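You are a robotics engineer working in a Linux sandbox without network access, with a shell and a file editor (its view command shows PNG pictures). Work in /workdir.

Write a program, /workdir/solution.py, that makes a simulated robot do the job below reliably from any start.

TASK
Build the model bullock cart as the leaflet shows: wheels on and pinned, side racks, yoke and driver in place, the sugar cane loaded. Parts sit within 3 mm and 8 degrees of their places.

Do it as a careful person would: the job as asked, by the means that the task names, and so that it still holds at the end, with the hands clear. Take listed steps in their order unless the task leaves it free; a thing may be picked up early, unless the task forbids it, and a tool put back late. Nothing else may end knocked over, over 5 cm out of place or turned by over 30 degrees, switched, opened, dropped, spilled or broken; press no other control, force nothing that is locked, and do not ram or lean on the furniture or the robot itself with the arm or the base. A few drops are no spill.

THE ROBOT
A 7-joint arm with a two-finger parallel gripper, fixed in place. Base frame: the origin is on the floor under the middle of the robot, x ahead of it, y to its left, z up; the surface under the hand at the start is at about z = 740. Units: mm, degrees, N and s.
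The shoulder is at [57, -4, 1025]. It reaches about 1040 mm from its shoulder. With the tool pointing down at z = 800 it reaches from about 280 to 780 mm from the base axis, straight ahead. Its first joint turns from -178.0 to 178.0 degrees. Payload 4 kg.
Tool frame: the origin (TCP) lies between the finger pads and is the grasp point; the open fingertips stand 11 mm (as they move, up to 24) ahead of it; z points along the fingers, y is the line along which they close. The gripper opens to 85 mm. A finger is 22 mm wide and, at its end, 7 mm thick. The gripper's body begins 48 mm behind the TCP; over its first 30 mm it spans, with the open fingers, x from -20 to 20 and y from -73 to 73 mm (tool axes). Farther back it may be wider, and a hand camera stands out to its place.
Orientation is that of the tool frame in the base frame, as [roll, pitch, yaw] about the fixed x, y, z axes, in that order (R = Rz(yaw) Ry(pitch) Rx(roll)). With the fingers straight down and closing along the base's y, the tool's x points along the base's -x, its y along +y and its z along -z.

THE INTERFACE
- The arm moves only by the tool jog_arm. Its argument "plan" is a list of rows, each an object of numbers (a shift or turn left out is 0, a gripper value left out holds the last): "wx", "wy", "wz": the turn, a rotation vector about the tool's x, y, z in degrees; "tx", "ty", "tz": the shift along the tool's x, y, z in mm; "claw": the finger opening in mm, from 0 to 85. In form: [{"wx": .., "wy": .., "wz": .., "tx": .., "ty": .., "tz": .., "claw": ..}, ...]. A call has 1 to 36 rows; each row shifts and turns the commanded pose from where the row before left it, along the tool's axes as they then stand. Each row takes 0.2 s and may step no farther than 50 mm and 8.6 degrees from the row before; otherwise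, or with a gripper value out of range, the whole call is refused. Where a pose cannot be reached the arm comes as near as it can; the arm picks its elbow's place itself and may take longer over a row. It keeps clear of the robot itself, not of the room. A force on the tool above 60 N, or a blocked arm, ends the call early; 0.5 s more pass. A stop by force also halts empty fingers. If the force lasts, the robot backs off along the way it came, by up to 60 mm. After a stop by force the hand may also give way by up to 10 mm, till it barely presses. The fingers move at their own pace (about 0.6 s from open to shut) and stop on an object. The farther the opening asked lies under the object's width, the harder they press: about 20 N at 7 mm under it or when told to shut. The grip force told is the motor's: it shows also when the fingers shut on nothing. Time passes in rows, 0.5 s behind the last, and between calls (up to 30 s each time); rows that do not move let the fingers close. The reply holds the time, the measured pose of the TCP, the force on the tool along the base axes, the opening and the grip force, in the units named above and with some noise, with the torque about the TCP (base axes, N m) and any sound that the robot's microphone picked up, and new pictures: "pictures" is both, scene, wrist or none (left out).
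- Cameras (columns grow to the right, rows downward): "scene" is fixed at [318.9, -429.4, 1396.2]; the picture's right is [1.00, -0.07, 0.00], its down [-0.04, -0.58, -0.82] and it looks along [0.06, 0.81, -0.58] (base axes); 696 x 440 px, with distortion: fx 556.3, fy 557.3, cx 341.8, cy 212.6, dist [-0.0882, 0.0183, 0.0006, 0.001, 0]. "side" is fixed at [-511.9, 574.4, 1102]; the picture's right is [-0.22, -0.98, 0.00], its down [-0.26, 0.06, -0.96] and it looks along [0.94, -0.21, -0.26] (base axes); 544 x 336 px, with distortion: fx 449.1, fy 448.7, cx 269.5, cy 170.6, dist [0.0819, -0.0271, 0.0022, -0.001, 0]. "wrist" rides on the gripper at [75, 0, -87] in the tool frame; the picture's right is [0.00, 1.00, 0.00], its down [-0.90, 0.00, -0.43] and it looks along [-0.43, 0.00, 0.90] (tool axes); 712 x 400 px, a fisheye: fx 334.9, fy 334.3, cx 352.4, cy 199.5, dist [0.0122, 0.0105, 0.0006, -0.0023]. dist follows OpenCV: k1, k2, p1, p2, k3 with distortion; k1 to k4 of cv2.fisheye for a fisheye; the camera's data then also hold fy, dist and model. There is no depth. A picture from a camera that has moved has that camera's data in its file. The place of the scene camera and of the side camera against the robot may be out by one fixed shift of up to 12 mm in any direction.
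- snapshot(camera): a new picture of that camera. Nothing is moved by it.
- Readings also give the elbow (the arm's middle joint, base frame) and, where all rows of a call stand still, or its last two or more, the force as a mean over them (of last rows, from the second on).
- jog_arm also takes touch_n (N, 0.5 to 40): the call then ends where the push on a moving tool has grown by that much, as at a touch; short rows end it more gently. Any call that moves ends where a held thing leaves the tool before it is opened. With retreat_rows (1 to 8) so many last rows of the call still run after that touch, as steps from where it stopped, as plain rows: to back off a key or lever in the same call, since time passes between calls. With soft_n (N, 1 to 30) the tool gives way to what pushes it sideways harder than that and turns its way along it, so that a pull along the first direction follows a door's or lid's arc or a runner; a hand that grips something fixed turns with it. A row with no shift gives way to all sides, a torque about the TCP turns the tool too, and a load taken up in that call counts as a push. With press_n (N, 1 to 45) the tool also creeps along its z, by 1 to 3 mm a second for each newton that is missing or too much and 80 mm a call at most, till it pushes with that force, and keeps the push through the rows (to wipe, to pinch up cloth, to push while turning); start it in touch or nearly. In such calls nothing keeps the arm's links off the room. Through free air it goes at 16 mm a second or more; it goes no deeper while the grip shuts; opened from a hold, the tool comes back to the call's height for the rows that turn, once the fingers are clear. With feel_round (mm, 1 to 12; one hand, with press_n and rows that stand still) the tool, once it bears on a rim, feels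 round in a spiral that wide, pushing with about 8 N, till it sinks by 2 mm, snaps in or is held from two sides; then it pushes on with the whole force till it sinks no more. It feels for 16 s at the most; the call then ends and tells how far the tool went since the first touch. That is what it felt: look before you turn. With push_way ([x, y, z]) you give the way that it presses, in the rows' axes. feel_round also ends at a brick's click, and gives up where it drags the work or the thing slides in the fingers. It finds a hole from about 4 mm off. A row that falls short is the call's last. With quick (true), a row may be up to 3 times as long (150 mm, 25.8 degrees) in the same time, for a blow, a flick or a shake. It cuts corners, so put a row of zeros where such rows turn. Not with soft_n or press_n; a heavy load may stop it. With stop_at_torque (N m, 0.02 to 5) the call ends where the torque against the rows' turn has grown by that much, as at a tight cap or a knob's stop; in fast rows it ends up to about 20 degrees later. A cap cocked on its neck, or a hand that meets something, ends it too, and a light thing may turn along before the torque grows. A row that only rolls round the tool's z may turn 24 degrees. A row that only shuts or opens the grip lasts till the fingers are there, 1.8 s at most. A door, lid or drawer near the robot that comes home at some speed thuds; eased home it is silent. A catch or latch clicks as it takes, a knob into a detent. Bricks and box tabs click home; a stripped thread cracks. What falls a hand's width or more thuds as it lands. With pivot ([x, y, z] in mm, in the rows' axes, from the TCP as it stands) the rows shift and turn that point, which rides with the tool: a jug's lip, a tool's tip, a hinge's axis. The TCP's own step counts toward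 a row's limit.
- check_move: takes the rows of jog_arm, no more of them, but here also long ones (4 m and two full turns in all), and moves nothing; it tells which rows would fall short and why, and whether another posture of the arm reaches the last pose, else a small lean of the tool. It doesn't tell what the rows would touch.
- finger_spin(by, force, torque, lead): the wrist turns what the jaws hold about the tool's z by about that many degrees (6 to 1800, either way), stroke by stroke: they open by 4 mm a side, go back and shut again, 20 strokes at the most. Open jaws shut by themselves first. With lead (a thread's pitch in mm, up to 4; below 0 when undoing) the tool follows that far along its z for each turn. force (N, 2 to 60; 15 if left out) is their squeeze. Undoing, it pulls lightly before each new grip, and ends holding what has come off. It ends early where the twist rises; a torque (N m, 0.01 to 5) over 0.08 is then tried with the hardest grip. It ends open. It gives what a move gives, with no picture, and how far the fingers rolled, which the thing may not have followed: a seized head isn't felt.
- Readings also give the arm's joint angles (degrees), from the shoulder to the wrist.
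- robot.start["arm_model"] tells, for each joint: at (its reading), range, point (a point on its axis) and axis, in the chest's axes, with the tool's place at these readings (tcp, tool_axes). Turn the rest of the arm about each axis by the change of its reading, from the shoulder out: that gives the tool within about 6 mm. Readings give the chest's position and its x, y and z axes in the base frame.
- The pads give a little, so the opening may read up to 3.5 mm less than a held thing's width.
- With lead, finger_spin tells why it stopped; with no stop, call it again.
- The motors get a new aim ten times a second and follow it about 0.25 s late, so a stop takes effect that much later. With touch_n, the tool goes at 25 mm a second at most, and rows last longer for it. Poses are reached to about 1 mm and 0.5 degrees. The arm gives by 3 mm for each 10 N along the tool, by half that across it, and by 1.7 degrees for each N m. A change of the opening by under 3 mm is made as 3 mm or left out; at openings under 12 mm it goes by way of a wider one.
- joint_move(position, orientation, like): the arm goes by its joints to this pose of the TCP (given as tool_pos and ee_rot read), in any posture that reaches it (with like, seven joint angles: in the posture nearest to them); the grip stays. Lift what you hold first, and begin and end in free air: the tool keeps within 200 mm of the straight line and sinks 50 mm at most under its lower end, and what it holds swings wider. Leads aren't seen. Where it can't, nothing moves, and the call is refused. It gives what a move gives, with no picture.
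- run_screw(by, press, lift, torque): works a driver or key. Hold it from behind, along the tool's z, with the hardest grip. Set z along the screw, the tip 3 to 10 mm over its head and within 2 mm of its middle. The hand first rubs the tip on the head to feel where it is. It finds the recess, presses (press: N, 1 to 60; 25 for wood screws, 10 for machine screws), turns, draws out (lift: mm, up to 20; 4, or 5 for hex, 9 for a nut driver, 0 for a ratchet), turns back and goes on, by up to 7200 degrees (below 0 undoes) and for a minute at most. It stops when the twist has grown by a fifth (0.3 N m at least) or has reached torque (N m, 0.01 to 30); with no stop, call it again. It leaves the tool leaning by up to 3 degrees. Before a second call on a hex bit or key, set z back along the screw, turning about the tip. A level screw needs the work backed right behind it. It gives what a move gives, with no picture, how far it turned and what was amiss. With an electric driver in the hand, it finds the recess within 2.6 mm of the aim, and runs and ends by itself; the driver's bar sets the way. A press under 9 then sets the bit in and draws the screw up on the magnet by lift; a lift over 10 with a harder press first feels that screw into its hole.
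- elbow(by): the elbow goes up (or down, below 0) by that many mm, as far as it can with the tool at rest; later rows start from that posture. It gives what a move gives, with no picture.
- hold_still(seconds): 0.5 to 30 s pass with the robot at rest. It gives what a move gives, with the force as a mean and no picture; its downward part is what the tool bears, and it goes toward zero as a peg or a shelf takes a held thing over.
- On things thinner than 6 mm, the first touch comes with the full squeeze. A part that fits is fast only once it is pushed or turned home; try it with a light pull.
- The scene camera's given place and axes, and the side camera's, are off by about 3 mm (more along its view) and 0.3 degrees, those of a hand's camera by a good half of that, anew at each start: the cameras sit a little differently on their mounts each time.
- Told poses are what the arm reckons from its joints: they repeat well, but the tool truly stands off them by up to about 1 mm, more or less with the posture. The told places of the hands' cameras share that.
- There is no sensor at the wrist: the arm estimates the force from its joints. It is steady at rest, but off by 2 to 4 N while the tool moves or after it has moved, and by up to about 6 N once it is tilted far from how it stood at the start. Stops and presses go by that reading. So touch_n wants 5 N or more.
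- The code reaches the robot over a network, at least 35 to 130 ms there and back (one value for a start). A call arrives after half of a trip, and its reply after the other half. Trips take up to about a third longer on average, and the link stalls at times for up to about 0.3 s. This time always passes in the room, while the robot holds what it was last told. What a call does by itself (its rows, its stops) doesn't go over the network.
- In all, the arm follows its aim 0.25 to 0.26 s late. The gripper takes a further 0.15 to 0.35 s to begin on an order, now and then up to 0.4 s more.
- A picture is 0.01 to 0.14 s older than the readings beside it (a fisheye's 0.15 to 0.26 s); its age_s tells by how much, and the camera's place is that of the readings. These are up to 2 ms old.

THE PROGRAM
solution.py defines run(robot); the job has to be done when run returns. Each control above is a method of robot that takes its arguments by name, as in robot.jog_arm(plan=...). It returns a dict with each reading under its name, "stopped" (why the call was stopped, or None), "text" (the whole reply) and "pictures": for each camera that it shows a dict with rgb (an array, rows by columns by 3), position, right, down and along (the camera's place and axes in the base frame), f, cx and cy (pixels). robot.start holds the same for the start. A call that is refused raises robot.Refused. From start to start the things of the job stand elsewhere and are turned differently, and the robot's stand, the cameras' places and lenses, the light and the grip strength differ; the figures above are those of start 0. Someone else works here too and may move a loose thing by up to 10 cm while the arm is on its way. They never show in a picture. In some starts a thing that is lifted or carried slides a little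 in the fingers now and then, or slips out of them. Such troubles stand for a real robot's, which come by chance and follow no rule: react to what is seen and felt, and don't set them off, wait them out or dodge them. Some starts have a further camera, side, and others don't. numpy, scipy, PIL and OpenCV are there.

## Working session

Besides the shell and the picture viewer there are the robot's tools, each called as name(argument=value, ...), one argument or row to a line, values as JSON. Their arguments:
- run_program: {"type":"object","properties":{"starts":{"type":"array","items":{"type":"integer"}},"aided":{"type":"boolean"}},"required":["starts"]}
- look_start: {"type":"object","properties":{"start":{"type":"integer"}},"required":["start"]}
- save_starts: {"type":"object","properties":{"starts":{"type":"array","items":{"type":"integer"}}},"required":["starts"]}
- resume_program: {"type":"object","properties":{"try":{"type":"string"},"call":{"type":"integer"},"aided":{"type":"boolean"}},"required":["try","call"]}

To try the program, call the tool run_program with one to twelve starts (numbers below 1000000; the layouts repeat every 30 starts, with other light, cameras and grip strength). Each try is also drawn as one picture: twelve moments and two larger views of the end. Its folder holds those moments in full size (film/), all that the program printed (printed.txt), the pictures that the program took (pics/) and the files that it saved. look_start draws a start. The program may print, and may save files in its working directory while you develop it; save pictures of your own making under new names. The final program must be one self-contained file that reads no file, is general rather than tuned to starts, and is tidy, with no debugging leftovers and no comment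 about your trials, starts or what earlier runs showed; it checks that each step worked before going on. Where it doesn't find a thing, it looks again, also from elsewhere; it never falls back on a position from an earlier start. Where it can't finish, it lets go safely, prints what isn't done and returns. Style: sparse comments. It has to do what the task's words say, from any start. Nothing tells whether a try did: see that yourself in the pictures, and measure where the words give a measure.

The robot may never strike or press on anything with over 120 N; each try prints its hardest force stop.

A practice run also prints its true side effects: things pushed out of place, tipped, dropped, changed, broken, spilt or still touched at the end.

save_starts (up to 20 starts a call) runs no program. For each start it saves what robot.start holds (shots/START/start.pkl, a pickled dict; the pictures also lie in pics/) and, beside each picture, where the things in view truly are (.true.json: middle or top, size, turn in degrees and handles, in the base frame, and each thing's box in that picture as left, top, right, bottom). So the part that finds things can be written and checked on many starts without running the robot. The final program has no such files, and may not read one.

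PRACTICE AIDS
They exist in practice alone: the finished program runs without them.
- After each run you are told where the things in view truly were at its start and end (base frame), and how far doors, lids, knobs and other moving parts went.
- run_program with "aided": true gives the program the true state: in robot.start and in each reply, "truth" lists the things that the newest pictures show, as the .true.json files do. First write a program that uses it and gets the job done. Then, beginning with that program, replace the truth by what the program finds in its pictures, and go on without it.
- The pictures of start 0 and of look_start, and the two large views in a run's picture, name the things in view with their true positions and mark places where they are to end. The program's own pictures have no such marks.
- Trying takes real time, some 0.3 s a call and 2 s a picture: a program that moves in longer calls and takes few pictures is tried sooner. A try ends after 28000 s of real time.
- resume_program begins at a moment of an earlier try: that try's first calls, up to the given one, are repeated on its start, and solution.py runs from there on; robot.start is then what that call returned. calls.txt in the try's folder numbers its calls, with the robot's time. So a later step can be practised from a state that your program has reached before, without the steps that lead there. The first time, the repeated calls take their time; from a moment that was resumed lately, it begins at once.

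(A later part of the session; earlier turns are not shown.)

```bash
cd /workdir; cat src/b_models.py
```

```text
# ---------------------------------------------------------------- models

# Ranges of hue, saturation and brightness (relative to the table's).
PALETTE = {
    "any": ((-180, 180), (0, 1), (0, 9)),
    "table": ((-180, 180), (0, .16), (.6, 1.15)),
    "white": ((-180, 180), (0, .2), (1.05, 9)),
    "dark": ((-180, 180), (0, 1), (0, .7)),
    "hole": ((-180, 180), (0, 1), (0, .9)),
    "red": ((-12, 12), (.4, 1), (.25, 9)),
    "skin": ((15, 36), (.3, .8), (.4, 9)),
    "wood": ((24, 35), (.33, .48), (.4, 9)),
    "orange": ((18, 56), (.28, 1), (.7, 9)),
    "brass": ((30, 80), (.52, 1), (.2, 9)),
    "cap": ((38, 62), (.35, 1), (.6, 9)),
    "yellow": ((40, 68), (.2, 1), (.5, 9)),
    "green": ((105, 165), (.22, 1), (.2, 9)),
    "blue": ((-150, -120), (.35, 1), (.25, 9)),
    "purple": ((-65, -18), (.22, 1), (.2, 9)),
}
COLOUR = {name: k for k, name in enumerate(PALETTE)}
SIDES = (-1, 1)
ORIGIN = (0, 0, 0)
UPRIGHT = np.eye(4)


class Shape:
    def __init__(self, solids, spacing, key, rests=None):
        self.solids, self.key, self.rests = solids, COLOUR[key], rests
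        self.corners = np.vstack([s.corners for s in solids])
        self.size = norm(np.ptp(self.corners, axis=0))
        self.edges = np.vstack([s.edges(spacing / 2) for s in solids if s.colour != COLOUR["any"]])
        skin = self.outside(np.vstack([s.surface(spacing / 2) for s in solids]))
        skin = skin[rng.permutation(len(skin))]
        self.cloud = np.vstack([skin[:len(skin) // 4, :3], self.outside(self.corners)])
        telling = skin[:, 6] != COLOUR["any"]
        self.dots = skin[telling if rests else telling & (skin[:, 5] > 0.3)][:1200]

    def outside(self, rows):
        return rows[np.all([s.distance(rows[:, :3]) > -0.02 for s in self.solids], axis=0)]


def cart_shape():
    """Origin on the table under the axle's middle; the bullocks stand towards -y."""
    solids = [box("green", 88, (-245.4, 65), (6, 11.8)), box("any", 88, (-245.4, 65), (0, 6)),
              box("yellow", 37.2, (-90.3, 60.3), (64, 78)),
              box("red", 41.5, 9.7, (12, 64.5)), box("red", 6, (-210.5, -90), (64, 73.6)),
              box("red", 3.7, (-202, -194.5), (73.5, 91.5)), rod("hole", Z, (0, -74.4, 77.9), 0.15, 5.5),
              lathe("dark", X, (0, 0, 55.8), [(-85, 4), (-83, 5.85), (83, 5.85), (85, 4)])]
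    for s in SIDES:
        solids += [rod("hole", Z, (28 * s, 40.1 * t, 77.9), 0.15, 3.5) for t in SIDES]
        solids += [box("any", (37 * s - 19, 37 * s + 19), (-190, -98), (12, 80)),
                   box("any", (37 * s - 16, 37 * s + 16), (-240, -208), (45, 92)),
                   box("any", (37 * s - 12, 37 * s + 12), (-208, -190), (45, 72))]
    return Shape(solids, 5, "green")


def leaflet_shape():
    """Origin at the middle of its foot; it leans back towards +y and is known by its green pictures."""
    pictures = [[(88, 38), (196, 38), (196, 98), (88, 98)], [(-32, 57), (2, 35), (76, 70), (42, 88)],
                [(-196, 184), (-172, 171), (-126, 194), (-150, 205)], [(-116, 45), (-92, 30), (-45, 54), (-69, 66)],
                [(128, 174), (165, 150), (197, 165), (160, 192)], [(-200, 8), (-122, 8), (-122, 30), (-200, 24)]]
    lean = turn(X, -27)
    solids = [Solid("green", carry(lean, np.array([(x, y, z) for x, z in p for y in (-0.5, 0)]))) for p in pictures]
    solids += [Solid("any", carry(lean, box("any", 212, (0, 4), (0, 299)).corners)), box("any", 150, (10, 140), (0, 12))]
    return Shape(solids, 8, "green")


def wheel_shape():
    solids = [rod("dark", Z, ORIGIN, 6, 42.4)]
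    for s in SIDES:
        solids += [rod("red", Z, (0, 0, 6 * s), 0.1, 41.3), rod("any", Z, (0, 0, 6 * s), 0.2, 33),
                   lathe("red", Z, ORIGIN, [(0, 13), (12 * s, 10.5)]), rod("hole", Z, (0, 0, 12 * s), 0.1, 6.6)]
    return Shape(solids, 3, "red", [UPRIGHT, turn(Y, 90)])


def pin_shape():
    solids = [lathe("brass", Z, ORIGIN, [(0, 6), (12, 6), (14, 4.5)]), rod("brass", Z, ORIGIN, (-14, 0), 2),
              rod("cap", Z, (0, 0, 14), 0.1, 4.5)]
    return Shape(solids, 1.5, "brass", [UPRIGHT, turn(Y, 90), turn(Y, 180)])


def rack_shape():
    solids = [box("blue", 4, 52, (-13, -6)), box("blue", 4, 52, (13, 23)), box("any", 2.3, 48, (-6, 13))]
    solids += [rod("any", Z, (0, 40 * s, 0), (-23, -13), 3) for s in SIDES]
    return Shape(solids, 2.5, "blue", [UPRIGHT, UPRIGHT, turn(Y, 90), turn(Y, 180)])


def yoke_shape():
    solids = [box("orange", 12.9, 9, 6.5)]
    for s in SIDES:
        solids += [rod("orange", X, ORIGIN, (13 * s, 50 * s), 6.5), rod("green", X, (47.9 * s, 0, 0), 2, 6.6),
                   lathe("orange", X, ORIGIN, [(51 * s, 4), (56 * s, 6.4), (60 * s, 4.5)]),
                   box("hole", 4.5, 4.5, (6.4 * s, 6.6 * s))]
    return Shape(solids, 2.5, "orange", [UPRIGHT, turn(X, 90)])


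def doll_shape():
    """It faces its -y."""
    at = (0, 0, -29.5)
    solids = [rod("white", Z, at, (0, 10), 5), lathe("white", Z, at, [(10, 10), (11.5, 11.5), (35, 11.5), (40, 5)]),
              rod("yellow", Z, at, (26.5, 28.5), 11.7), ball("skin", Z, (0, 0, 18.5), 9, 9),
              lathe("red", Z, at, [(52, 9.4), (57.5, 8.7), (58.7, 4)])]
    return Shape(solids, 2, "red", [UPRIGHT, turn(Y, 90)])


def cane_shape():
    sticks = [(0, 0)] + [(11 * np.cos(t), 11 * np.sin(t)) for t in np.arange(6) * np.pi / 3]
    return Shape([rod("purple", Y, (x, 0, z), 63, 5.5) for x, z in sticks], 3.5, "purple", [UPRIGHT])


SHAPES = {"cart": cart_shape(), "board": Shape([box("wood", 120, 140, (0, 20))], 7, "wood"),
          "leaflet": leaflet_shape(), "wheel": wheel_shape(), "pin": pin_shape(), "rack": rack_shape(),
          "yoke": yoke_shape(), "driver": doll_shape(), "cane": cane_shape()}


def fingertip(opening):
    """How far the fingertips stand ahead of the TCP."""
    return np.sqrt(57.5 ** 2 - (opening / 2 - 5.7) ** 2) - 33


def slabs(colour, half_width, outline):
    return [Solid(colour, [(x, s * y, z) for x in span(half_width) for y, z in outline]) for s in SIDES]


@lru_cache(maxsize=None)
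def fingers(opening):
    """The fingers as the camera sees them, in the tool frame; the pads come first."""
    def disc(y, z):
        return [(y + 6.5 * np.cos(a), z + 6.5 * np.sin(a)) for a in np.arange(8) * np.pi / 4]

    h, t = opening / 2, fingertip(opening)
    crank = 0.58 - np.arcsin((h - 5.7) / 57.5)
    elbow = disc(30.6 + 31.7 * np.cos(crank), -85 + 31.7 * np.sin(crank))
    return (slabs("dark", (-10.6, 9.1), [(h + y, t - z) for y in (0, 3.05) for z in (0, 35.3)])
            + slabs("hole", (-10.6, 9.1), [(h + y, t - z) for y in (3.05, 8.35) for z in (0, 35.3)])
            + slabs("any", 9, [(h + 8, t - 7), (h + 13, t - 7), (h + 15, t - 14), (h + 15, t - 44), (h + 3, t - 44)])
            + slabs("any", 9, disc(h + 7, t - 46) + disc(h + 24.5, t - 53))
            + slabs("any", 15, disc(h + 7, t - 46) + disc(12.7, -79))
            + slabs("any", 15, disc(h + 24.5, t - 53) + elbow + disc(30.6, -85)))


@lru_cache(maxsize=None)
def hand(opening):
    """All of the gripper and the wrist that could touch something."""
    h, t = opening / 2, fingertip(opening)
    return (slabs("any", 11, [(h + y, t - z) for y in (0, 8) for z in (0, 41)]) + fingers(opening)[4:]
            + [box("any", 38, 40, (-140, -66)), rod("any", Z, ORIGIN, (-360, -135), 48),
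               box("any", (-57, -30), 25, (-116, -76)), box("any", (38, 101), 25, (-116, -78)),
               box("any", (35, 82), 49, (-201, -134))])


class Body:
    def __init__(self, kind, pose, shape=None):
        self.kind, self.pose, self.shape = kind, pose, shape or SHAPES[kind]
        self.seat = None

    @property
    def at(self):
        return self.pose[:3, 3]


def grips_at(tip, approach, closing, width, cost):
    """Tool poses in the part's frame, with the camera on either side, that put the fingertips at `tip`."""
    approach = unit(np.array(approach, float))
    origin = np.subtract(tip, approach * fingertip(width))
    return [Grip(frame(origin, approach, s * np.cross(closing, approach)), width, cost) for s in SIDES]


def slant(down, aside, degrees):
    return np.cos(np.radians(degrees)) * down + np.sin(np.radians(degrees)) * aside


def corner_grips(corner, degrees, width, cost):
    """Slanted grips on a round part, with the pads' corner at (x, z) on the side away from the hand."""
    tip = np.array([corner[0], 0, corner[1]]) + 11 * slant(X, -Z, degrees)
    return grips_at(tip, slant(-Z, -X, degrees), Y, width, cost)


def all_grips():
    grips = {"wheel": grips_at((24, 0, 0), -X, Z, 12, 0),
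             "pin": grips_at((4, 0, 2), -Z, Y, 12, 0) + grips_at((0, 0, 3), -Z, Y, 12, 6),
             "driver": grips_at((0, 0, -8), -Z, Y, 23, 0), "rack": [], "yoke": [], "cane": []}
    for degrees in (20, 32, 45, 58):
        tip = np.array([4, 0, 3.8]) + 11 * slant(-X, Z, degrees)
        grips["wheel"] += grips_at(tip, slant(-Z, -X, degrees), Y, 23, 40)
    for degrees, z in ((32, 6), (45, 6.5), (58, 9.5), (75, 15), (90, 18), (120, 18), (135, 14)):
        grips["pin"] += corner_grips((-4.6, z), degrees, 12, 20)
    for degrees, z in ((25, -6), (45, -2), (58, 1), (75, 3), (90, 5), (120, 6), (135, 4)):
        grips["driver"] += corner_grips((-10, z), degrees, 23, 20)
    for degrees in (0, 20, 45):
        for z in (2, 8):
            grips["rack"] += grips_at((0, 0, z + degrees / 10), slant(-Z, Y, degrees), X, 8, degrees / 2 + z)
        grips["yoke"] += grips_at((0, 0, -4.3 + degrees / 6), slant(-Z, X, degrees), Y, 18, degrees / 2)
        grips["cane"] += grips_at((0, 59, -9 + degrees / 8), slant(-Z, -Y, degrees), X, 33, degrees / 2)
    for degrees in (-45, 0, 45):
        grips["rack"] += grips_at((11 * abs(np.sin(np.radians(degrees))) - 2.8, 0, 5), slant(-X, Y, degrees), Z, 36, 40)
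    for degrees in (0, 30, 60, 90, 120, 150):
        approach = slant(-Z, Y, degrees)
        grips["yoke"] += grips_at(28 * X + 2.5 * approach, approach, np.cross(approach, X), 13, 50)
    grips["cane"] += grips_at((0, 0, -9), -Z, X, 33, 5)
    return grips


Grip = namedtuple("Grip", "pose width cost")
GRIPS = all_grips()
HAT = grips_at((0, 0, 19.5), -Z, Y, 19, 0)[0]

# The turns under which a part looks the same.
SPINS = [turn(Z, a) for a in range(0, 360, 15)]
HALVES = [UPRIGHT, turn(Z, 180)]
TURNS = {"wheel": [flip @ spin for flip in (UPRIGHT, turn(X, 180)) for spin in SPINS], "pin": SPINS, "driver": SPINS,
         "rack": HALVES, "yoke": [flip @ half for flip in (UPRIGHT, turn(X, 180)) for half in HALVES],
         "cane": [turn(Y, a) @ half for a in range(0, 360, 60) for half in HALVES]}
ROUND = ("wheel", "pin", "driver")
# How a part can be set down for a new grip.
LAYS = {"wheel": [turn(Y, 90), UPRIGHT], "pin": [turn(Y, 90)], "driver": [turn(Y, 90)],
        "rack": [turn(X, 90), turn(Y, 90)], "yoke": [UPRIGHT, turn(X, 90)], "cane": [UPRIGHT]}


class Seat:
    """A part's place on the cart; the part goes in along `way` and engages `entry` mm before it is home."""

    def __init__(self, kind, pose, way, entry, drops=(0,)):
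        self.kind, self.pose, self.way, self.entry, self.drops = kind, pose, way, entry, drops


SEATS = ([Seat("wheel", shift(54.3 * s, 0, 55.8) @ turn(Y, -90), -s * X, 42.7) for s in SIDES]
         + [Seat("pin", shift(74.3 * s, 0, 61.8), -Z, 14, (0, 4, 7)) for s in SIDES]
         + [Seat("rack", shift(28 * s, 0, 91), -Z, 10) for s in SIDES]
         + [Seat("yoke", shift(0, -198.2, 80), -Z, 18.5), Seat("driver", shift(0, -74.4, 97.5), -Z, 10, (0, 4)),
            Seat("cane", shift(0, 7, 93), -Z, 36)])
ORDER = ("wheel", "pin", "rack", "yoke", "driver", "cane")
# What stands on the table, in the order in which it is best told from the rest.
STOCK = ("cart", "board", "board", "leaflet", "cane", "rack", "rack", "wheel", "wheel", "yoke", "driver", "pin", "pin")
```

```bash
cd /workdir; cat src/c_vision.py
```

```text
# ---------------------------------------------------------------- vision

def colour_table():
    """How well each cell of the colour cube, in units of the table's grey, suits each colour."""
    def within(value, low, high, soft):
        return np.clip(1 + np.minimum(value - low, high - value) / soft, 0, 1)

    cube = np.stack(np.meshgrid(*[(np.arange(64) + 0.5) / 32] * 3, indexing="ij"), -1).astype(np.float32)
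    hue, sat, value = cv2.cvtColor(cube.reshape(64, -1, 3), cv2.COLOR_RGB2HSV).reshape(-1, 3).T
    columns = [within(wrap(hue - np.mean(h)) + np.mean(h), *h, 6) * within(sat, *s, 0.08) * within(value, *v, 0.15)
               for h, s, v in PALETTE.values()]
    return np.stack(columns, 1).astype(np.float32)


SUITS = colour_table()
COARSE = 3


def sample(image, uv):
    uv = uv.astype(np.float32)
    return cv2.remap(image, uv[..., 0], uv[..., 1], cv2.INTER_CUBIC, borderMode=cv2.BORDER_REPLICATE)


class Camera:
    """What is learnt about the wrist camera: its true seat and its colour cast."""

    def __init__(self):
        self.mount = np.eye(4)
        self.tints = []


class View:
    def __init__(self, camera, picture, tool, opening):
        self.camera, self.tool, self.opening = camera, tool, opening
        self.told = frame(picture["position"], np.array(picture["along"]), np.array(picture["right"]))
        self.focal = np.array([picture["f"], picture["fy"]], np.float32)
        self.centre = np.array([picture["cx"], picture["cy"]], np.float32)
        self.dist = [float(k) for k in picture["dist"]]
        self.rgb = picture["rgb"].astype(np.float32)
        self.size = np.array(self.rgb.shape[1::-1])
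        u, v = np.meshgrid(*[np.arange(COARSE // 2, n + COARSE // 2, COARSE) for n in self.size])
        self.grid = np.stack([u, v], -1)
        self.free = np.isinf(self.render([])[0]) & (self.rgb.max(2) > 3)
        self.cells = self.balance()

    @property
    def pose(self):
        return self.told @ self.camera.mount

    def balance(self):
        """Each pixel's cell in the colour cube."""
        value = self.rgb.mean(2) + 1
        tints = self.rgb / value[..., None]
        tint = np.median(self.camera.tints, axis=0) if self.camera.tints else np.ones(3, np.float32)
        for width in (0.3, 0.15, 0.1):
            grey = self.free & (np.ptp(tints / tint, axis=2) < width) & (value > 75)
            clean = grey & (self.rgb.max(2) < 250)
            if clean.mean() > 0.08:
                tint = np.median(tints[clean][::9], axis=0)
        if clean.mean() > 0.2:
            self.camera.tints.append(tint)
        usual = np.median(value[grey]) if grey.mean() > 0.03 else 160
        total, count = (cv2.blur(a.astype(np.float32), (121, 121)) for a in (value * grey, grey))
        scaled = np.minimum(self.rgb / tint, 255 / tint.max()) / ((total + 0.2 * usual) / (count + 0.2))[..., None]
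        cell = (scaled / np.maximum(scaled.max(2, keepdims=True) / 1.99, 1) * 32).astype(np.int32)
        return cell[..., 0] * 4096 + cell[..., 1] * 64 + cell[..., 2]

    def stretch(self, theta):
        t, k = theta * theta, self.dist
        return 1 + t * (k[0] + t * (k[1] + t * (k[2] + t * k[3])))

    def pixels(self, local):
        r = np.hypot(local[..., 0], local[..., 1]) + 1e-6
        theta = np.minimum(np.arctan2(r, local[..., 2]), 1.5)
        return local[..., :2] * (theta * self.stretch(theta) / r)[..., None] * self.focal + self.centre

    def project(self, points):
        return self.pixels(carry(inv(self.pose), points))

    def rays(self, uv):
        m = (uv - self.centre) / self.focal
        r = theta = norm(m, axis=-1, keepdims=True) + 1e-9
        for _ in range(4):
            theta = r / self.stretch(theta)
        return np.concatenate([m * np.sin(theta) / r, np.cos(theta)], -1) @ self.pose[:3, :3].T

    def index(self, uv, margin=0):
        """Row and column of pixels, and which of them lie in the picture."""
        k = (uv + 0.5).astype(np.int32)
        u, v = np.clip(k[..., 0], margin, self.size[0] - 1 - margin), np.clip(k[..., 1], margin, self.size[1] - 1 - margin)
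        return (v, u), (u == k[..., 0]) & (v == k[..., 1])

    def trace(self, bodies, uv):
        placed = [(b.shape.solids, b.pose) for b in bodies] + [(fingers(round(self.opening, 1)), self.tool)]
        return cast(placed, self.pose[:3, 3], self.rays(uv))

    def render(self, bodies):
        maps = self.trace(bodies, self.grid.reshape(-1, 2))
        return [m.reshape(self.grid.shape[:2]).repeat(COARSE, 0).repeat(COARSE, 1)[:self.size[1], :self.size[0]]
                for m in maps]

    def explain(self, bodies):
        """Notes how far the known things are, and how well they account for each pixel."""
        depth, colour = self.render(bodies)
        self.depth = np.where(self.rgb.max(2) > 3, depth, 0).astype(np.float32)
        self.known = np.zeros(depth.shape, np.float32)
        for c in np.unique(colour):
            region = cv2.dilate((colour == c).astype(np.uint8), np.ones((7, 7), np.uint8)) > 0
            self.known[region] = np.maximum(self.known[region], SUITS[self.cells[region], c])

    def weigh(self, dots, poses):
        """Per pose: the share of the dots in sight, of those that suit their pixel, and of those that are news."""
        local = (inv(self.pose) @ poses).astype(np.float32)
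        dots = dots.astype(np.float32)
        points = carry(local, dots[:, :3])
        normals = dots[:, 3:6] @ np.swapaxes(local[:, :3, :3], 1, 2)
        distance = np.sqrt(np.einsum("ijk,ijk->ij", points, points))
        at, inside = self.index(self.pixels(points))
        seen = np.maximum(-np.einsum("ijk,ijk->ij", points, normals) / distance, 0)
        seen *= inside & (distance < self.depth[at] + 5)
        suit = seen * SUITS[self.cells[at], dots[:, 6].astype(int)]
        return np.array([seen.mean(1), suit.mean(1), (suit * (1 - self.known[at])).mean(1)])

    def edges(self, body, others, reach):
        """Pairs points on the body's outline with the picture's edges, up to `reach` pixels away."""
        rows = body.shape.edges
        eye = carry(inv(body.pose), self.pose[None, :3, 3]) - rows[:, :3]
        rim = ((rows[:, 6:9] * eye).sum(1) > 0) != ((rows[:, 9:12] * eye).sum(1) > 0)
        rows, distance = rows[rim], norm(eye[rim], axis=1)
        uv, ahead, aside = (self.project(carry(body.pose, rows[:, :3] + 0.1 * step))
                            for step in (0, rows[:, 3:6], rows[:, 6:9] + rows[:, 9:12]))
        run = unit(ahead - uv)
        out = run[:, ::-1] * (1, -1)
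        out *= np.sign(((aside - uv) * out).sum(1, keepdims=True))
        colour = rows[:, 13].astype(int)
        keep = self.index(uv, 4)[1]
        depth, colours = (m.reshape(3, -1) for m in self.trace(others + [body], np.vstack(
            [uv - 0.7 * out, uv + 0.7 * out, uv + 2.5 * out])))
        keep &= (colours[0] == colour) & (colours[1] != colour) & (colours[2] != colour)
        keep &= (depth[0] > distance - 6) & (depth[2] > distance - 12)
        weight = rows[:, 12] * norm(ahead - uv, axis=1) * 10
        rows, uv, run, out, colour, weight = (a[keep] for a in (rows, uv, run, out, colour, weight))
        if not len(rows):
            return np.zeros((0, 9))

        steps = np.arange(-reach - 2, reach + 2.1, 0.5)
        line = uv[:, None] + steps[:, None] * out[:, None]
        profile = sum(sample(self.rgb, line + k * run[:, None]) for k in (-1, 0, 1)) / 3
        slope = norm(profile[:, 5:-3] - profile[:, 3:-5], axis=2)
        suit = SUITS[self.cells[self.index(line)[0]], colour[:, None]]
        appeal = np.sqrt(slope) * (0.15 + suit[:, :-8]) * (1.6 - suit[:, 8:])
        steps = steps[4:-4]
        best = (appeal / (1 + (steps / (reach + 1)) ** 2)).argmax(1)
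        near = np.abs(steps - steps[best, None]) < 1.6
        peak = (slope * near).max(1)
        mass = np.maximum(slope - 0.6 * peak[:, None], 0) * near + 1e-9
        found = uv + out * ((mass * steps).sum(1) / mass.sum(1))[:, None]
        return np.column_stack([rows[:, :3], found, out, weight, peak > 9])


def weigh(shape, poses, views, count):
    return sum(view.weigh(shape.dots[:count], poses) for view in views)


def merit(shape, poses, views, count):
    seen, suit, news = weigh(shape, poses, views, count)
    lowest = carry(poses, shape.dots[:count, :3])[..., 2].min(1) - TABLE
    if not shape.rests:
        lowest = 0
    return news - 0.7 * (seen - suit) - 0.03 * np.maximum(-lowest - 3, 0) - 0.0005 * np.maximum(lowest - 12, 0)


def climb(shape, pose, views, spread, axes=UPRIGHT, rounds=12):
    """Random search for the pose that covers most of the thing's colours."""
    spread = np.array(spread, float)
    for k in range(rounds):
        steps = along(axes, rng.normal(size=(70, 6)) * spread * (rng.random((70, 6)) < 0.7))
        steps[0] = 0
        merits = merit(shape, nudge(pose, steps), views, 200 if k < rounds - 3 else 500)
        pose = nudge(pose, steps[np.argsort(-merits)[:4]].T @ (0.55, 0.25, 0.12, 0.08))
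        spread *= 0.82
    return pose


def guesses(shape, view, count):
    """Poses that put a point of the thing's key colour on a pixel of that colour."""
    news = SUITS[view.cells, shape.key] * (1 - view.known) * (view.depth > 0)
    _, blobs = cv2.connectedComponents((cv2.blur(news, (3, 3)) > 0.55).astype(np.uint8))
    v, u = np.nonzero(blobs)
    if not len(u):
        return np.zeros((0, 4, 4))
    chance = np.bincount(blobs[v, u])[blobs[v, u]] ** -0.7
    k = rng.choice(len(u), count, p=chance / chance.sum())
    rays = view.rays(np.column_stack([u[k], v[k]]))
    rests = np.array(shape.rests or [UPRIGHT])
    poses = nudge(rests[rng.integers(len(rests), size=count)], np.outer(rng.uniform(-180, 180, count), [0] * 5 + [1]))
    marks = shape.dots[shape.dots[:, 6] == shape.key, :3]
    marks = carry(poses, marks[rng.integers(len(marks), size=(count, 1))])[:, 0]
    support = rng.choice([0, 0, 0, 6, 12, 20, 27, 78], count) if shape.rests else 0
    poses[:, 2, 3] = TABLE + support - (poses[:, 2, :3] @ shape.corners.T).min(1)
    eye = view.pose[:3, 3]
    distance = (poses[:, 2, 3] + marks[:, 2] - eye[2]) / rays[:, 2]
    poses[:, :3, 3] = eye + rays * distance[:, None] - marks
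    return poses[(distance > 0) & (abs(norm(poses[:, :2, 3], axis=1) - 670) < 400)]


def spread_of(shape, scale=1.0):
    step = scale * (2 + shape.size / 12)
    return [step, step, step, 10 * scale, 10 * scale, 18 * scale] if shape.rests else [step, step, 0, 0, 0, 8 * scale]


def search(shape, views, near=None, radius=np.inf):
    """The likeliest poses of a thing, given what the views have been told is there already."""
    poses = np.vstack([guesses(shape, view, 1000) for view in views])
    if near is not None:
        poses = poses[norm(poses[:, :2, 3] - near[:2], axis=1) < radius]
    if not len(poses):
        return []
    starts = []
    for pose in poses[np.argsort(-merit(shape, poses, views, 100))[:400]]:
        close = [p for p in starts if norm(p[:2, 3] - pose[:2, 3]) < shape.size / 2]
        alike = [p for p in close if shape.rests and angle(p[2, :3], pose[2, :3]) < 30]
        if len(starts) < 8 and len(close) < 4 and len(alike) < 2:
            starts.append(pose)
    return [climb(shape, pose, views, spread_of(shape)) for pose in starts]


def solve(misses, weights, spread, step, reach):
    """Robust least squares for a step that is expected within `spread` of zero."""
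    spread = np.asarray(spread, float)
    for _ in range(4):
        miss = misses(step)
        slopes = np.column_stack([(misses(step + 0.01 * e) - miss) / 0.01 for e in np.eye(len(step))])
        scale = max(reach ** 2 / 20, 0.5, 1.5 * np.median(abs(miss)))
        w = weights / (1 + (miss / scale) ** 2) / scale ** 2 / 8
        step = step - np.linalg.solve(slopes.T @ (w[:, None] * slopes) + np.diag(spread ** -2),
                                      slopes.T @ (w * miss) + step * spread ** -2)
    return step


def misses_of(view, pairs, pose):
    return ((view.project(carry(pose, pairs[:, :3])) - pairs[:, 3:5]) * pairs[:, 5:7]).sum(1)


def refine(body, views, others, spread, reaches=(6, 3, 2, 2), axes=UPRIGHT):
    """Fits the body's outline to the pictures; returns the share of the outline that meets an edge.

    The seventh unknown is how much wider glare and blur make the thing look.
    """
    anchor, step = body.pose, np.zeros(7)

    def misses(step):
        pose = nudge(anchor, along(axes, step[:6]))
        return np.concatenate([misses_of(v, p, pose) for v, p in zip(views, pairs)]) + step[6]

    for reach in reaches:
        pairs = [view.edges(body, others, reach) for view in views]
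        length, real = np.vstack(pairs)[:, 7:].T
        if length.sum() < 20:
            return 0.0
        step = solve(misses, length * real, [*spread, 0.25], step, reach)
        body.pose = nudge(anchor, along(axes, step[:6]))
    return float((length * real * (abs(misses(step)) < 1)).sum() / length.sum())


def calibrate(camera, views):
    """Finds how the camera truly sits from where the finger pads appear."""
    def misses(step):
        camera.mount = motion(step)
        return np.concatenate([misses_of(v, p, v.tool) for v, p in zip(views, pairs)])

    step = np.zeros(6)
    pads = Shape(fingers(round(views[0].opening, 1))[:4], 2, "dark")
    for reach in (10, 8, 5, 3, 2):
        pairs = [view.edges(Body("pads", view.tool, pads), [], reach) for view in views]
        step = solve(misses, np.vstack(pairs)[:, 7:].prod(1) / len(views), [1.3, 1.3, 1.8, 0.2, 0.2, 0.2], step, reach)
        camera.mount = motion(step)
```

```bash
cd /workdir; cat src/d_world.py; cat dev/lib.py dev/hooks.py dev/t11.py
```

```text
# ---------------------------------------------------------------- what is where

Fit = namedtuple("Fit", "pose seen suit news outline")


def levelled(pose):
    return shift(*pose[:2, 3], TABLE) @ turn(Z, bearing(pose[:3, 0]))


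def squared(kind, pose):
    """The same pose, with a round part's x axis pointing up or else away from the robot."""
    if kind not in ROUND:
        return pose
    return frame(pose[:3, 3], pose[:3, 2], Z if 4 < angle(pose[:3, 2], Z) < 176 else pose[:3, 3] * (1, 1, 0))


def rested(kind, pose, within):
    """The pose with its most nearly upright axis set upright, if that takes only a small turn."""
    pose = squared(kind, pose)
    axis = pose[:3, np.argmax(abs(pose[2, :3]))]
    axis = axis * np.sign(axis[2])
    return nudge(pose, swing(axis, Z)) if angle(axis, Z) < within else pose


def sound(fit):
    return fit.seen > 0.08 and fit.suit > 0.45 and fit.news > 0.18 and fit.outline > 0.35


class World:
    def __init__(self):
        self.bodies = []
        self.spare_board = None

    def all(self, kind):
        return [b for b in self.bodies if b.kind == kind]

    def besides(self, *bodies):
        return [b for b in self.bodies if b not in bodies]

    @property
    def cart(self):
        return self.all("cart")[0]

    def missing(self):
        return [kind for k, kind in enumerate(STOCK) if STOCK[:k + 1].count(kind) > len(self.all(kind))]

    def put(self, body, pose):
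        """What is on the cart goes with it."""
        for rider in self.bodies:
            if body.kind == "cart" and rider.seat:
                rider.pose = pose @ inv(body.pose) @ rider.pose
        body.pose = squared(body.kind, pose)

    def fit(self, kind, pose, views, others):
        """Refines a pose and judges it; the views must have been told of the others."""
        body = Body(kind, pose)
        if body.shape.rests:
            body.pose = rested(kind, pose, 25 if kind == "pin" else 10)
            lean = 1.5 if kind == "pin" and abs(body.pose[2, :3]).max() > 0.999 else 4
            outline = refine(body, views, others, [5, 5, 5, lean, lean, 10])
        else:
            body.pose = levelled(pose)
            outline = refine(body, views, others, [8, 8, 1.5, 0.3, 0.3, 4], (10, 6, 3, 2, 2))
        seen, suit, news = weigh(body.shape, body.pose[None], views, 1200)[:, 0]
        return Fit(body.pose, seen, suit / (seen + 1e-9), news / (seen + 1e-9), outline)

    def rating(self, kind, fit, others):
        """Colour and outline speak for a pose; floating in the air speaks against it."""
        shape = SHAPES[kind]
        points = carry(fit.pose, shape.cloud)
        gap = points[:, 2].min() - TABLE
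        for other in others:
            if gap > 3 and norm(other.at - fit.pose[:3, 3]) < other.shape.size + shape.size / 2:
                local = carry(inv(other.pose), points[points[:, 2] < fit.pose[2, 3] + 5])
                gap = min(gap, *(s.distance(local).min() for s in other.shape.solids))
        colour = (fit.news - 0.7 * (1 - fit.suit)) * min(fit.seen / 0.3, 1) + 0.1 * fit.seen
        return colour + fit.outline - 0.03 * max(gap - 3, 0)

    def best(self, kind, poses, views, others, near=None):
        shape = SHAPES[kind]
        if not poses:
            return None
        merits = merit(shape, np.array(poses), views, 1200)
        likely = [k for k in np.argsort(-merits)[:5] if merits[k] > 0.4 * merits.max() - 0.05]
        fits = [self.fit(kind, poses[k], views, others) for k in likely]
        dbg(kind, [(f.pose[:3, 3].round(1).tolist(), round(angle(f.pose[:3, 2], Z)), *np.round(f[1:], 2).tolist(), round(self.rating(kind, f, others), 2)) for f in fits], level=2)
        return max(filter(sound, fits), default=None, key=lambda f: self.rating(kind, f, others)
                   - (0 if near is None else norm(f.pose[:3, 3] - near) / 300))

    def locate(self, body, views, radius=140):
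        """Finds a known thing again at or near its place."""
        riders = [b for b in self.bodies if b.seat and body.kind == "cart"]
        others = self.besides(body)
        for view in views:
            view.explain(others)
        shape = body.shape
        fit = None if shape.rests else self.fit(body.kind, body.pose, views, others)
        if not (fit and fit.suit > 0.6 and fit.outline > 0.55):
            if riders:
                others = self.besides(body, *riders)
                for view in views:
                    view.explain(others)
            poses = [body.pose, climb(shape, body.pose, views, spread_of(shape, 0.6))]
            fit = self.best(body.kind, poses + search(shape, views, body.at, radius), views, others, body.at)
        if fit:
            self.put(body, fit.pose)
        dbg_fit("locate", body, fit, views)
        return fit

    def gone(self, body, views):
        """Whether the pictures show the thing's place without it."""
        near = [v for v in views if v.index(v.project(carry(body.pose, body.shape.dots[:30, :3])))[1].any()]
        for view in near:
            view.explain(self.besides(body))
        if not near:
            return False
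        seen, suit, _ = weigh(body.shape, body.pose[None], near, 400)[:, 0]
        return seen > 0.12 * len(near) and suit < (0.15 if body.shape.size < 70 else 0.4) * seen

    def review(self, views, skip=()):
        """Follows things that were moved, and forgets those that can't be found in these views."""
        for body in self.besides(*skip):
            if not body.seat and self.gone(body, views) and not self.locate(body, views) and body.kind != "cart":
                dbg("lost", body.kind)
                self.bodies.remove(body)

    def discover(self, views):
        for kind in self.missing():
            for view in views:
                view.explain(self.bodies)
            fit = self.best(kind, search(SHAPES[kind], views), views, self.bodies)
            if fit:
                self.bodies.append(Body(kind, squared(kind, fit.pose)))
                dbg_fit("found", self.bodies[-1], fit, views)
        if not self.spare_board and self.all("rack") and len(self.all("board")) == 2:
            self.spare_board = max(self.all("board"), key=lambda b: norm(b.at - self.all("rack")[0].at))

    def error(self, part, seat):
        """A part's offset from a seat, in the cart's axes, and its angle to it."""
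        pose = inv(self.cart.pose) @ part.pose
        if part.kind in ROUND:
            tilt = min(angle((pose @ t)[:3, 2], seat.pose[:3, 2]) for t in TURNS[part.kind][::24])
        else:
            tilt = turned(seat.pose, pose @ np.array(TURNS[part.kind])).min()
        return pose[:3, 3] - seat.pose[:3, 3], tilt

    def cloud(self, bodies):
        return np.vstack([carry(b.pose, b.shape.cloud) for b in bodies] + [np.zeros((0, 3))])


import glob,pickle,time,sys
exec(''.join(open(f).read() for f in sorted(glob.glob('/workdir/src/[a-d]_*.py'))))
exec(open('/workdir/dev/hooks.py').read())
KIND={'model cart with bullocks':'cart','cart wheel':'wheel','brass linch pin':'pin','side rack':'rack','yoke':'yoke','driver doll':'driver','sugar cane bundle':'cane','load board':'board','wheel board':'board'}
def load(f,cam=None):
    d=pickle.load(open(f,'rb')); T=np.eye(4); T[:3,:3]=d['R']; T[:3,3]=d['p']
    v=View(cam or Camera(),d['pic'],T,d['w']); v.truth=d.get('truth') or []; v.name=f; return v
def truth_body(t):
    k=KIND.get(t['name'])
    if not k: return None
    T=shift(*t['centre'])@turn(Z,t['yaw'])
    if k=='cart': T=T@shift(-1,89.7,0); T[2,3]=740
    if k=='board': T[2,3]=740
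    if k=='wheel': T=T@turn(Y,90) if t['centre'][2]>770 else T
    return Body(k,T)
def outline(v,bodies,im=None,sc=1,col=(0,255,255)):
    if im is None: im=cv2.resize(v.rgb.astype(np.uint8),None,fx=sc,fy=sc,interpolation=cv2.INTER_CUBIC)
    for b in bodies:
        p=v.edges(b,[o for o in bodies if o is not b],2)
        if not len(p): continue
        uv=v.project(carry(b.pose,p[:,:3])); m=misses_of(v,p,b.pose)
        for u,mm,r in zip(uv,m,p[:,8]):
            cv2.circle(im,(int(round((u[0]+.5)*sc-.5)),int(round((u[1]+.5)*sc-.5))),0 if sc<3 else 1,col if r and abs(mm)<1 else (255,0,255),-1)
    return im
def crop(v,b,bodies,size=300,pad=1.25):
    uv=v.project(carry(b.pose,b.shape.corners)); c=(uv.min(0)+uv.max(0))/2; h=max(np.ptp(uv,axis=0).max()*pad/2,20); sc=size/2/h
    M=np.array([[sc,0,size/2-sc*c[0]],[0,sc,size/2-sc*c[1]]])
    im=cv2.warpAffine(v.rgb.astype(np.uint8),M,(size,size),flags=cv2.INTER_CUBIC)
    p=v.edges(b,[o for o in bodies if o is not b],2)
    if len(p):
        uv=v.project(carry(b.pose,p[:,:3]))@M[:,:2].T+M[:,2]; m=misses_of(v,p,b.pose)
        for u,mm,r in zip(uv,m,p[:,8]): cv2.circle(im,(int(round(u[0])),int(round(u[1]))),1,(0,255,255) if r and abs(mm)<1 else (255,0,255),-1)
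    return im
def save(name,ims,cols=3):
    h=max(i.shape[0] for i in ims); w=max(i.shape[1] for i in ims)
    ims=[cv2.copyMakeBorder(i,0,h-i.shape[0],0,w-i.shape[1],0) for i in ims]
    while len(ims)%cols: ims.append(ims[0]*0)
    cv2.imwrite(f'/workdir/pics/{name}.png',np.vstack([np.hstack(ims[k:k+cols]) for k in range(0,len(ims),cols)])[:,:,::-1])
def from_start(s,cam=None):
    T=shift(*s['tool_pos']); T[:3,:3]=Rotation.from_euler('xyz',s['ee_rot'],degrees=True).as_matrix()
    return View(cam or Camera(),s['pictures']['wrist'],T,s['gripper_width'])
def dims(groups,spread,prior=1.0,show=True):
    """groups: list of (body, views, others); fits the bounds of every solid and one pose per group"""
    shape=groups[0][0].shape; S=shape.solids; lo=np.array([s.corners.min(0) for s in S]); hi=np.array([s.corners.max(0) for s in S])
    n=6*len(S); N=n+6*len(groups); Js=[];ms=[];ws=[]
    for g,(b,views,others) in enumerate(groups):
        for v in views:
            p=v.edges(b,others,3)
            if not len(p): continue
            k=np.argmin([abs(s.distance(p[:,:3]))+(9 if s.colour==0 else 0) for s in S],axis=0); f=(p[:,:3]-lo[k])/(hi[k]-lo[k])
            m=misses_of(v,p,b.pose); J=np.zeros((len(p),N),np.float32)
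            for a in range(3):
                q=p.copy(); q[:,a]+=.01; d=(misses_of(v,q,b.pose)-m)/.01
                J[np.arange(len(p)),6*k+2*a]=d*(1-f[:,a]); J[np.arange(len(p)),6*k+2*a+1]=d*f[:,a]
            for a in range(6): J[:,n+6*g+a]=(misses_of(v,p,b.pose@motion(.01*np.eye(6)[a]))-m)/.01
            Js.append(J);ms.append(m);ws.append(p[:,7]*p[:,8])
    J=np.vstack(Js);m=np.concatenate(ms);w0=np.concatenate(ws); x=np.zeros(N); P=np.r_[np.full(n,prior),np.tile(spread,len(groups))]**-2.
    for it in range(8):
        r=m+J@x; w=w0/(1+(r/max(.4,1.5-it*.3))**2)/.25/8; H=J.T@(w[:,None]*J).astype(np.float32)+np.diag(P); x=-np.linalg.solve(H,J.T@(w*m))
    print('median miss',np.median(abs(m)).round(3),'->',np.median(abs(m+J@x)).round(3))
    info=np.diag(H)
    for i,s in enumerate(S):
        if s.colour==0: continue
        o=np.c_[lo[i],hi[i]].ravel()
        print('%-7s'%list(PALETTE)[s.colour],' '.join(('%7.2f(%+.1f)'%(o[j]+x[6*i+j],x[6*i+j]) if info[6*i+j]>8 else '%7.1f(  ? )'%o[j]) for j in range(6)))
    return x[n:].reshape(-1,6)
def start_views(st):
    c=Camera(); S=[load(f'/workdir/runs/007_start{st}/survey{k}.pkl',c) for k in range(5)]; calibrate(c,S); return c,S
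def near_groups(st,c):
    G={}
    for f in sorted(glob.glob(f'/workdir/runs/007_start{st}/near_*.pkl')): G.setdefault(f.split('near_')[1].rsplit('_',1)[0],[]).append(load(f,c))
    return G
def tilt_modes(t,b):
    return [b.pose] if t['tilt']<5 or b.kind in('cart','board') else None
def rect(v,T,xr,yr,sc,step=10):
    A,B=np.meshgrid(np.arange(xr[0],xr[1],1/sc),np.arange(yr[1],yr[0],-1/sc))
    im=np.clip(sample(v.rgb,v.project(carry(T,np.stack([A,B,0*A],-1).reshape(-1,3))).reshape(*A.shape,2)),0,255).astype(np.uint8)
    for x in range(int(np.ceil(xr[0]/step))*step,int(xr[1])+1,step):
        u=int(round((x-xr[0])*sc)); im[::4,u:u+1]=(0,255,255); cv2.putText(im,str(x),(u+1,10),0,.35,(0,0,0),1)
    for y in range(int(np.ceil(yr[0]/step))*step,int(yr[1])+1,step):
        w=int(round((yr[1]-y)*sc)); im[w:w+1,::4]=(0,255,255); cv2.putText(im,str(y),(1,w-1),0,.35,(0,0,0),1)
    return im
LEVEL=1
def dbg(*a,level=1):
    if level<=LEVEL: print(*a,flush=True)
def truth_err(body,truth):
    T=[t for t in truth or [] if KIND.get(t['name'])==body.kind]
    if not T: return ''
    p=body.at+(body.pose[:3,:3]@[1,-89.7,46] if body.kind=='cart' else 0); t=min(T,key=lambda t:norm(t['centre']-p))
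    return 'err %s tilt %.0f/%s'%((p-t['centre']).round(1),angle(body.pose[:3,2],Z),t['tilt'])
def dbg_fit(tag,body,fit,views):
    dbg(tag,body.kind,[getattr(v,'n','') for v in views],body.at.round(1),'NONE' if not fit else np.round(fit[1:],2),truth_err(body,[t for v in views[::-1] for t in getattr(v,'truth',[])]))
KIND={'model cart with bullocks':'cart','cart wheel':'wheel','brass linch pin':'pin','side rack':'rack','yoke':'yoke','driver doll':'driver','sugar cane bundle':'cane','load board':'board','wheel board':'board'}
np.set_printoptions(precision=2,suppress=True,linewidth=200)
exec(open('/workdir/dev/lib.py').read())
LEVEL=int(sys.argv[1]); ims=[]
for st in map(int,sys.argv[2:]):
    c,S=start_views(st); w=World(); t0=time.time(); w.discover(S); print(st,'missing',w.missing(),'%.1fs'%(time.time()-t0))
    ims+=[outline(v,w.bodies) for v in (S[1],S[2])]
save('m',ims[:6],2)
```

```bash
cd /workdir; cat solution.py; cat dev/base1.py; ls runs; cat tab.py
```

```text
import numpy as np, pickle
from scipy.spatial.transform import Rotation as Rot
np.set_printoptions(precision=1,suppress=True,linewidth=170)
def unit(v):
    v=np.asarray(v,float); return v/np.linalg.norm(v)
def rz(a): return Rot.from_euler('z',a,degrees=True).as_matrix()
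def ry(a): return Rot.from_euler('y',a,degrees=True).as_matrix()
def down(psi): return rz(psi)@np.diag([1.,-1.,-1.])
def tip(w): return np.interp(w,[0,12,24,40,60,85],[24,24.1,23.8,22.4,19,11])
Z=np.array([0,0,1.])
class Arm:
    def __init__(s,robot):
        s.r=robot; s.take(robot.start); s.cp=s.p.copy(); s.cR=s.R.copy(); s.n=0
    def take(s,o):
        s.o=o; s.p=np.array(o['tool_pos'],float); s.R=Rot.from_euler('xyz',o['ee_rot'],degrees=True).as_matrix(); return o
    def go(s,p,R=None,step=40,turn=8,claw=None,tag='',**kw):
        R=s.cR if R is None else R; p=np.array(p,float)
        w=Rot.from_matrix(s.cR.T@R).as_rotvec(degrees=True); d=p-s.cp
        n=max(1,int(np.ceil(max(np.linalg.norm(d)/step,np.linalg.norm(w)/turn))))
        rows=[];Rk=s.cR
        for k in range(n):
            t=Rk.T@d/n
            r=dict(tx=t[0],ty=t[1],tz=t[2],wx=w[0]/n,wy=w[1]/n,wz=w[2]/n)
            if claw is not None: r['claw']=claw
            rows.append({a:float(b) for a,b in r.items()}); Rk=Rk@Rot.from_rotvec(w/n,degrees=True).as_matrix()
        f0=np.array(s.o['contact_force'])
        while rows:
            o=s.take(s.r.jog_arm(plan=rows[:36],**kw)); rows=rows[36:]
            if o['stopped']: break
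        if o['stopped']:
            u=unit(d+1e-9); s.cp=s.cp+u*((s.p-s.cp)@u); s.cR=R if np.linalg.norm(w)<1 else s.R
        else: s.cp,s.cR=p,R
        if tag or o['stopped'] or np.linalg.norm(s.p-p)>2.5: print(tag,'err',s.p-p,round(Rot.from_matrix(s.R.T@R).magnitude()*57.3,1),'dF',o['contact_force']-f0,'w',o['gripper_width'],(o['stopped'] or '')[:70],o.get('sound',''))
        return o
    def exact(s,p,R=None,**kw):
        s.go(p,R,**kw)
        for k in range(3):
            if np.linalg.norm(s.p-p)<.45: break
            s.go(s.cp+(p-s.p)*.8)
    def claw(s,w):
        o=s.take(s.r.jog_arm(plan=[dict(claw=w)])); print('claw',w,o['gripper_width'],o['gripper_force'],o['contact_force'],o['stopped']); return o
    def snap(s,name,cam='wrist'):
        o=s.r.snapshot(camera=cam)
        pickle.dump(dict(pic=o['pictures'][cam],truth=o.get('truth'),p=s.p,R=s.R,w=s.o['gripper_width']),open(f'{name}.pkl','wb'))
        return o
def things(o,name): return [t for t in o['truth'] if name in t['name']]
def run(robot):
    a=Arm(robot); T0=robot.start
    c=things(T0,'model')[0]; az=np.degrees(np.arctan2(c['centre'][1],c['centre'][0]))
    Q=rz(c['yaw']); O=np.array(c['centre'][:2]+[740.])+Q@[-1,89.7,0]
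    a0=np.degrees(np.arctan2(a.p[1],a.p[0]))
    a.go(rz(a0)@[480,0,1080],down(a0+130))
    seen={}
    for k,d in enumerate((-40,-20,0,20,40)):
        a.go(rz(az+d)@[570,0,1080],down(az+d+90)@ry(18))
        a.go(a.cp)
        for t in a.snap(f'survey{k}')['truth']: seen[tuple(t['centre'])]=t
    L=[t for t in seen.values() if any(n in t['name'] for n in('cart wheel','pin','doll','yoke','cane'))]+[t for t in seen.values() if 'rack' in t['name']][:1]
    L.sort(key=lambda t:-np.arctan2(t['centre'][1],t['centre'][0]))
    for i,t in enumerate(L):
        P=np.array(t['centre']); z=np.degrees(np.arctan2(P[1],P[0])); r=np.hypot(*P[:2])
        tilt=np.clip((r-680)/6,0,40)
        R=rz(z)@ry(-tilt)@down(90)
        for k,off in enumerate(([0,-70,-110],[-35,0,-110],[0,70,-110]) if 'pin' in t['name'] or 'doll' in t['name'] or 'wheel' in t['name'] else ([-30,-50,-110],[0,50,-110])):
            p=P+R@off
            if np.hypot(*p[:2])>860: p[:2]*=860/np.hypot(*p[:2])
            p[2]=max(p[2],885)
            a.go(p,R); a.snap(f"near_{t['name'].split()[-1]}_{i}_{k}")
    for k,psi in enumerate((150,50,-50)):
        a.go(O+Q@[0,-15,150],down(az+psi)); a.snap(f'cal{k}')
import numpy as np, pickle
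from scipy.spatial.transform import Rotation as Rot
np.set_printoptions(precision=1,suppress=True,linewidth=170)
def unit(v):
    v=np.asarray(v,float); return v/np.linalg.norm(v)
def rz(a): return Rot.from_euler('z',a,degrees=True).as_matrix()
def ry(a): return Rot.from_euler('y',a,degrees=True).as_matrix()
def down(psi): return rz(psi)@np.diag([1.,-1.,-1.])
def tip(w): return np.interp(w,[0,12,24,40,60,85],[24,24.1,23.8,22.4,19,11])
Z=np.array([0,0,1.])
class Arm:
    def __init__(s,robot):
        s.r=robot; s.take(robot.start); s.cp=s.p.copy(); s.cR=s.R.copy(); s.n=0
    def take(s,o):
        s.o=o; s.p=np.array(o['tool_pos'],float); s.R=Rot.from_euler('xyz',o['ee_rot'],degrees=True).as_matrix(); return o
    def go(s,p,R=None,step=40,turn=8,claw=None,tag='',**kw):
        R=s.cR if R is None else R; p=np.array(p,float)
        w=Rot.from_matrix(s.cR.T@R).as_rotvec(degrees=True); d=p-s.cp
        n=max(1,int(np.ceil(max(np.linalg.norm(d)/step,np.linalg.norm(w)/turn))))
        rows=[];Rk=s.cR
        for k in range(n):
            t=Rk.T@d/n
            r=dict(tx=t[0],ty=t[1],tz=t[2],wx=w[0]/n,wy=w[1]/n,wz=w[2]/n)
            if claw is not None: r['claw']=claw
            rows.append({a:float(b) for a,b in r.items()}); Rk=Rk@Rot.from_rotvec(w/n,degrees=True).as_matrix()
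        f0=np.array(s.o['contact_force'])
        while rows:
            o=s.take(s.r.jog_arm(plan=rows[:36],**kw)); rows=rows[36:]
            if o['stopped']: break
        if o['stopped']:
            u=unit(d+1e-9); s.cp=s.cp+u*((s.p-s.cp)@u); s.cR=R if np.linalg.norm(w)<1 else s.R
        else: s.cp,s.cR=p,R
        if tag or o['stopped'] or np.linalg.norm(s.p-p)>2.5: print(tag,'err',s.p-p,round(Rot.from_matrix(s.R.T@R).magnitude()*57.3,1),'dF',o['contact_force']-f0,'w',o['gripper_width'],(o['stopped'] or '')[:70],o.get('sound',''))
        return o
    def exact(s,p,R=None,**kw):
        s.go(p,R,**kw)
        for k in range(3):
            if np.linalg.norm(s.p-p)<.45: break
            s.go(s.cp+(p-s.p)*.8)
    def claw(s,w):
        o=s.take(s.r.jog_arm(plan=[dict(claw=w)])); print('claw',w,o['gripper_width'],o['gripper_force'],o['contact_force'],o['stopped']); return o
    def snap(s,name,cam='wrist'):
        o=s.r.snapshot(camera=cam)
        pickle.dump(dict(pic=o['pictures'][cam],truth=o.get('truth'),p=s.p,R=s.R,w=s.o['gripper_width']),open(f'{name}.pkl','wb'))
        return o
def things(o,name): return [t for t in o['truth'] if name in t['name']]
003_start0
004_start0
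005_start0
006_start0
007_start10
007_start12
007_start15
007_start2
007_start21
007_start28
007_start4
007_start6
import json,glob,numpy as np,pickle
for i in range(30):
    th={}
    for f in glob.glob(f'shots/{i}/pics/*.true.json'):
        for t in json.load(open(f))['things']:
            th[(t['name'],tuple(t['centre']))]=t
    L=list(th.values())
    c=[t for t in L if t['name'].startswith('model')][0]
    a=np.radians(c['yaw']); R=np.array([[np.cos(a),np.sin(a)],[-np.sin(a),np.cos(a)]])
    s=pickle.load(open(f'shots/{i}/start.pkl','rb'))
    print(i,'cart',c['centre'],c['yaw'],'tool',s['tool_pos'],'sh',s['chest position'],list(s['pictures']))
    for t in sorted(L,key=lambda t:t['name']):
        if t is c or t['name'] in('side rack','yoke','sugar cane bundle'): continue
        p=R@(np.array(t['centre'][:2])-c['centre'][:2])
        print('    %-15s'%t['name'][:15],np.round(p).astype(int),'z',t['centre'][2]-c['foot_top_z'][0],'yaw',(t['yaw']-c['yaw']+180)%360-180,'tilt',t['tilt'],'r',int(np.hypot(*t['centre'][:2])))
```

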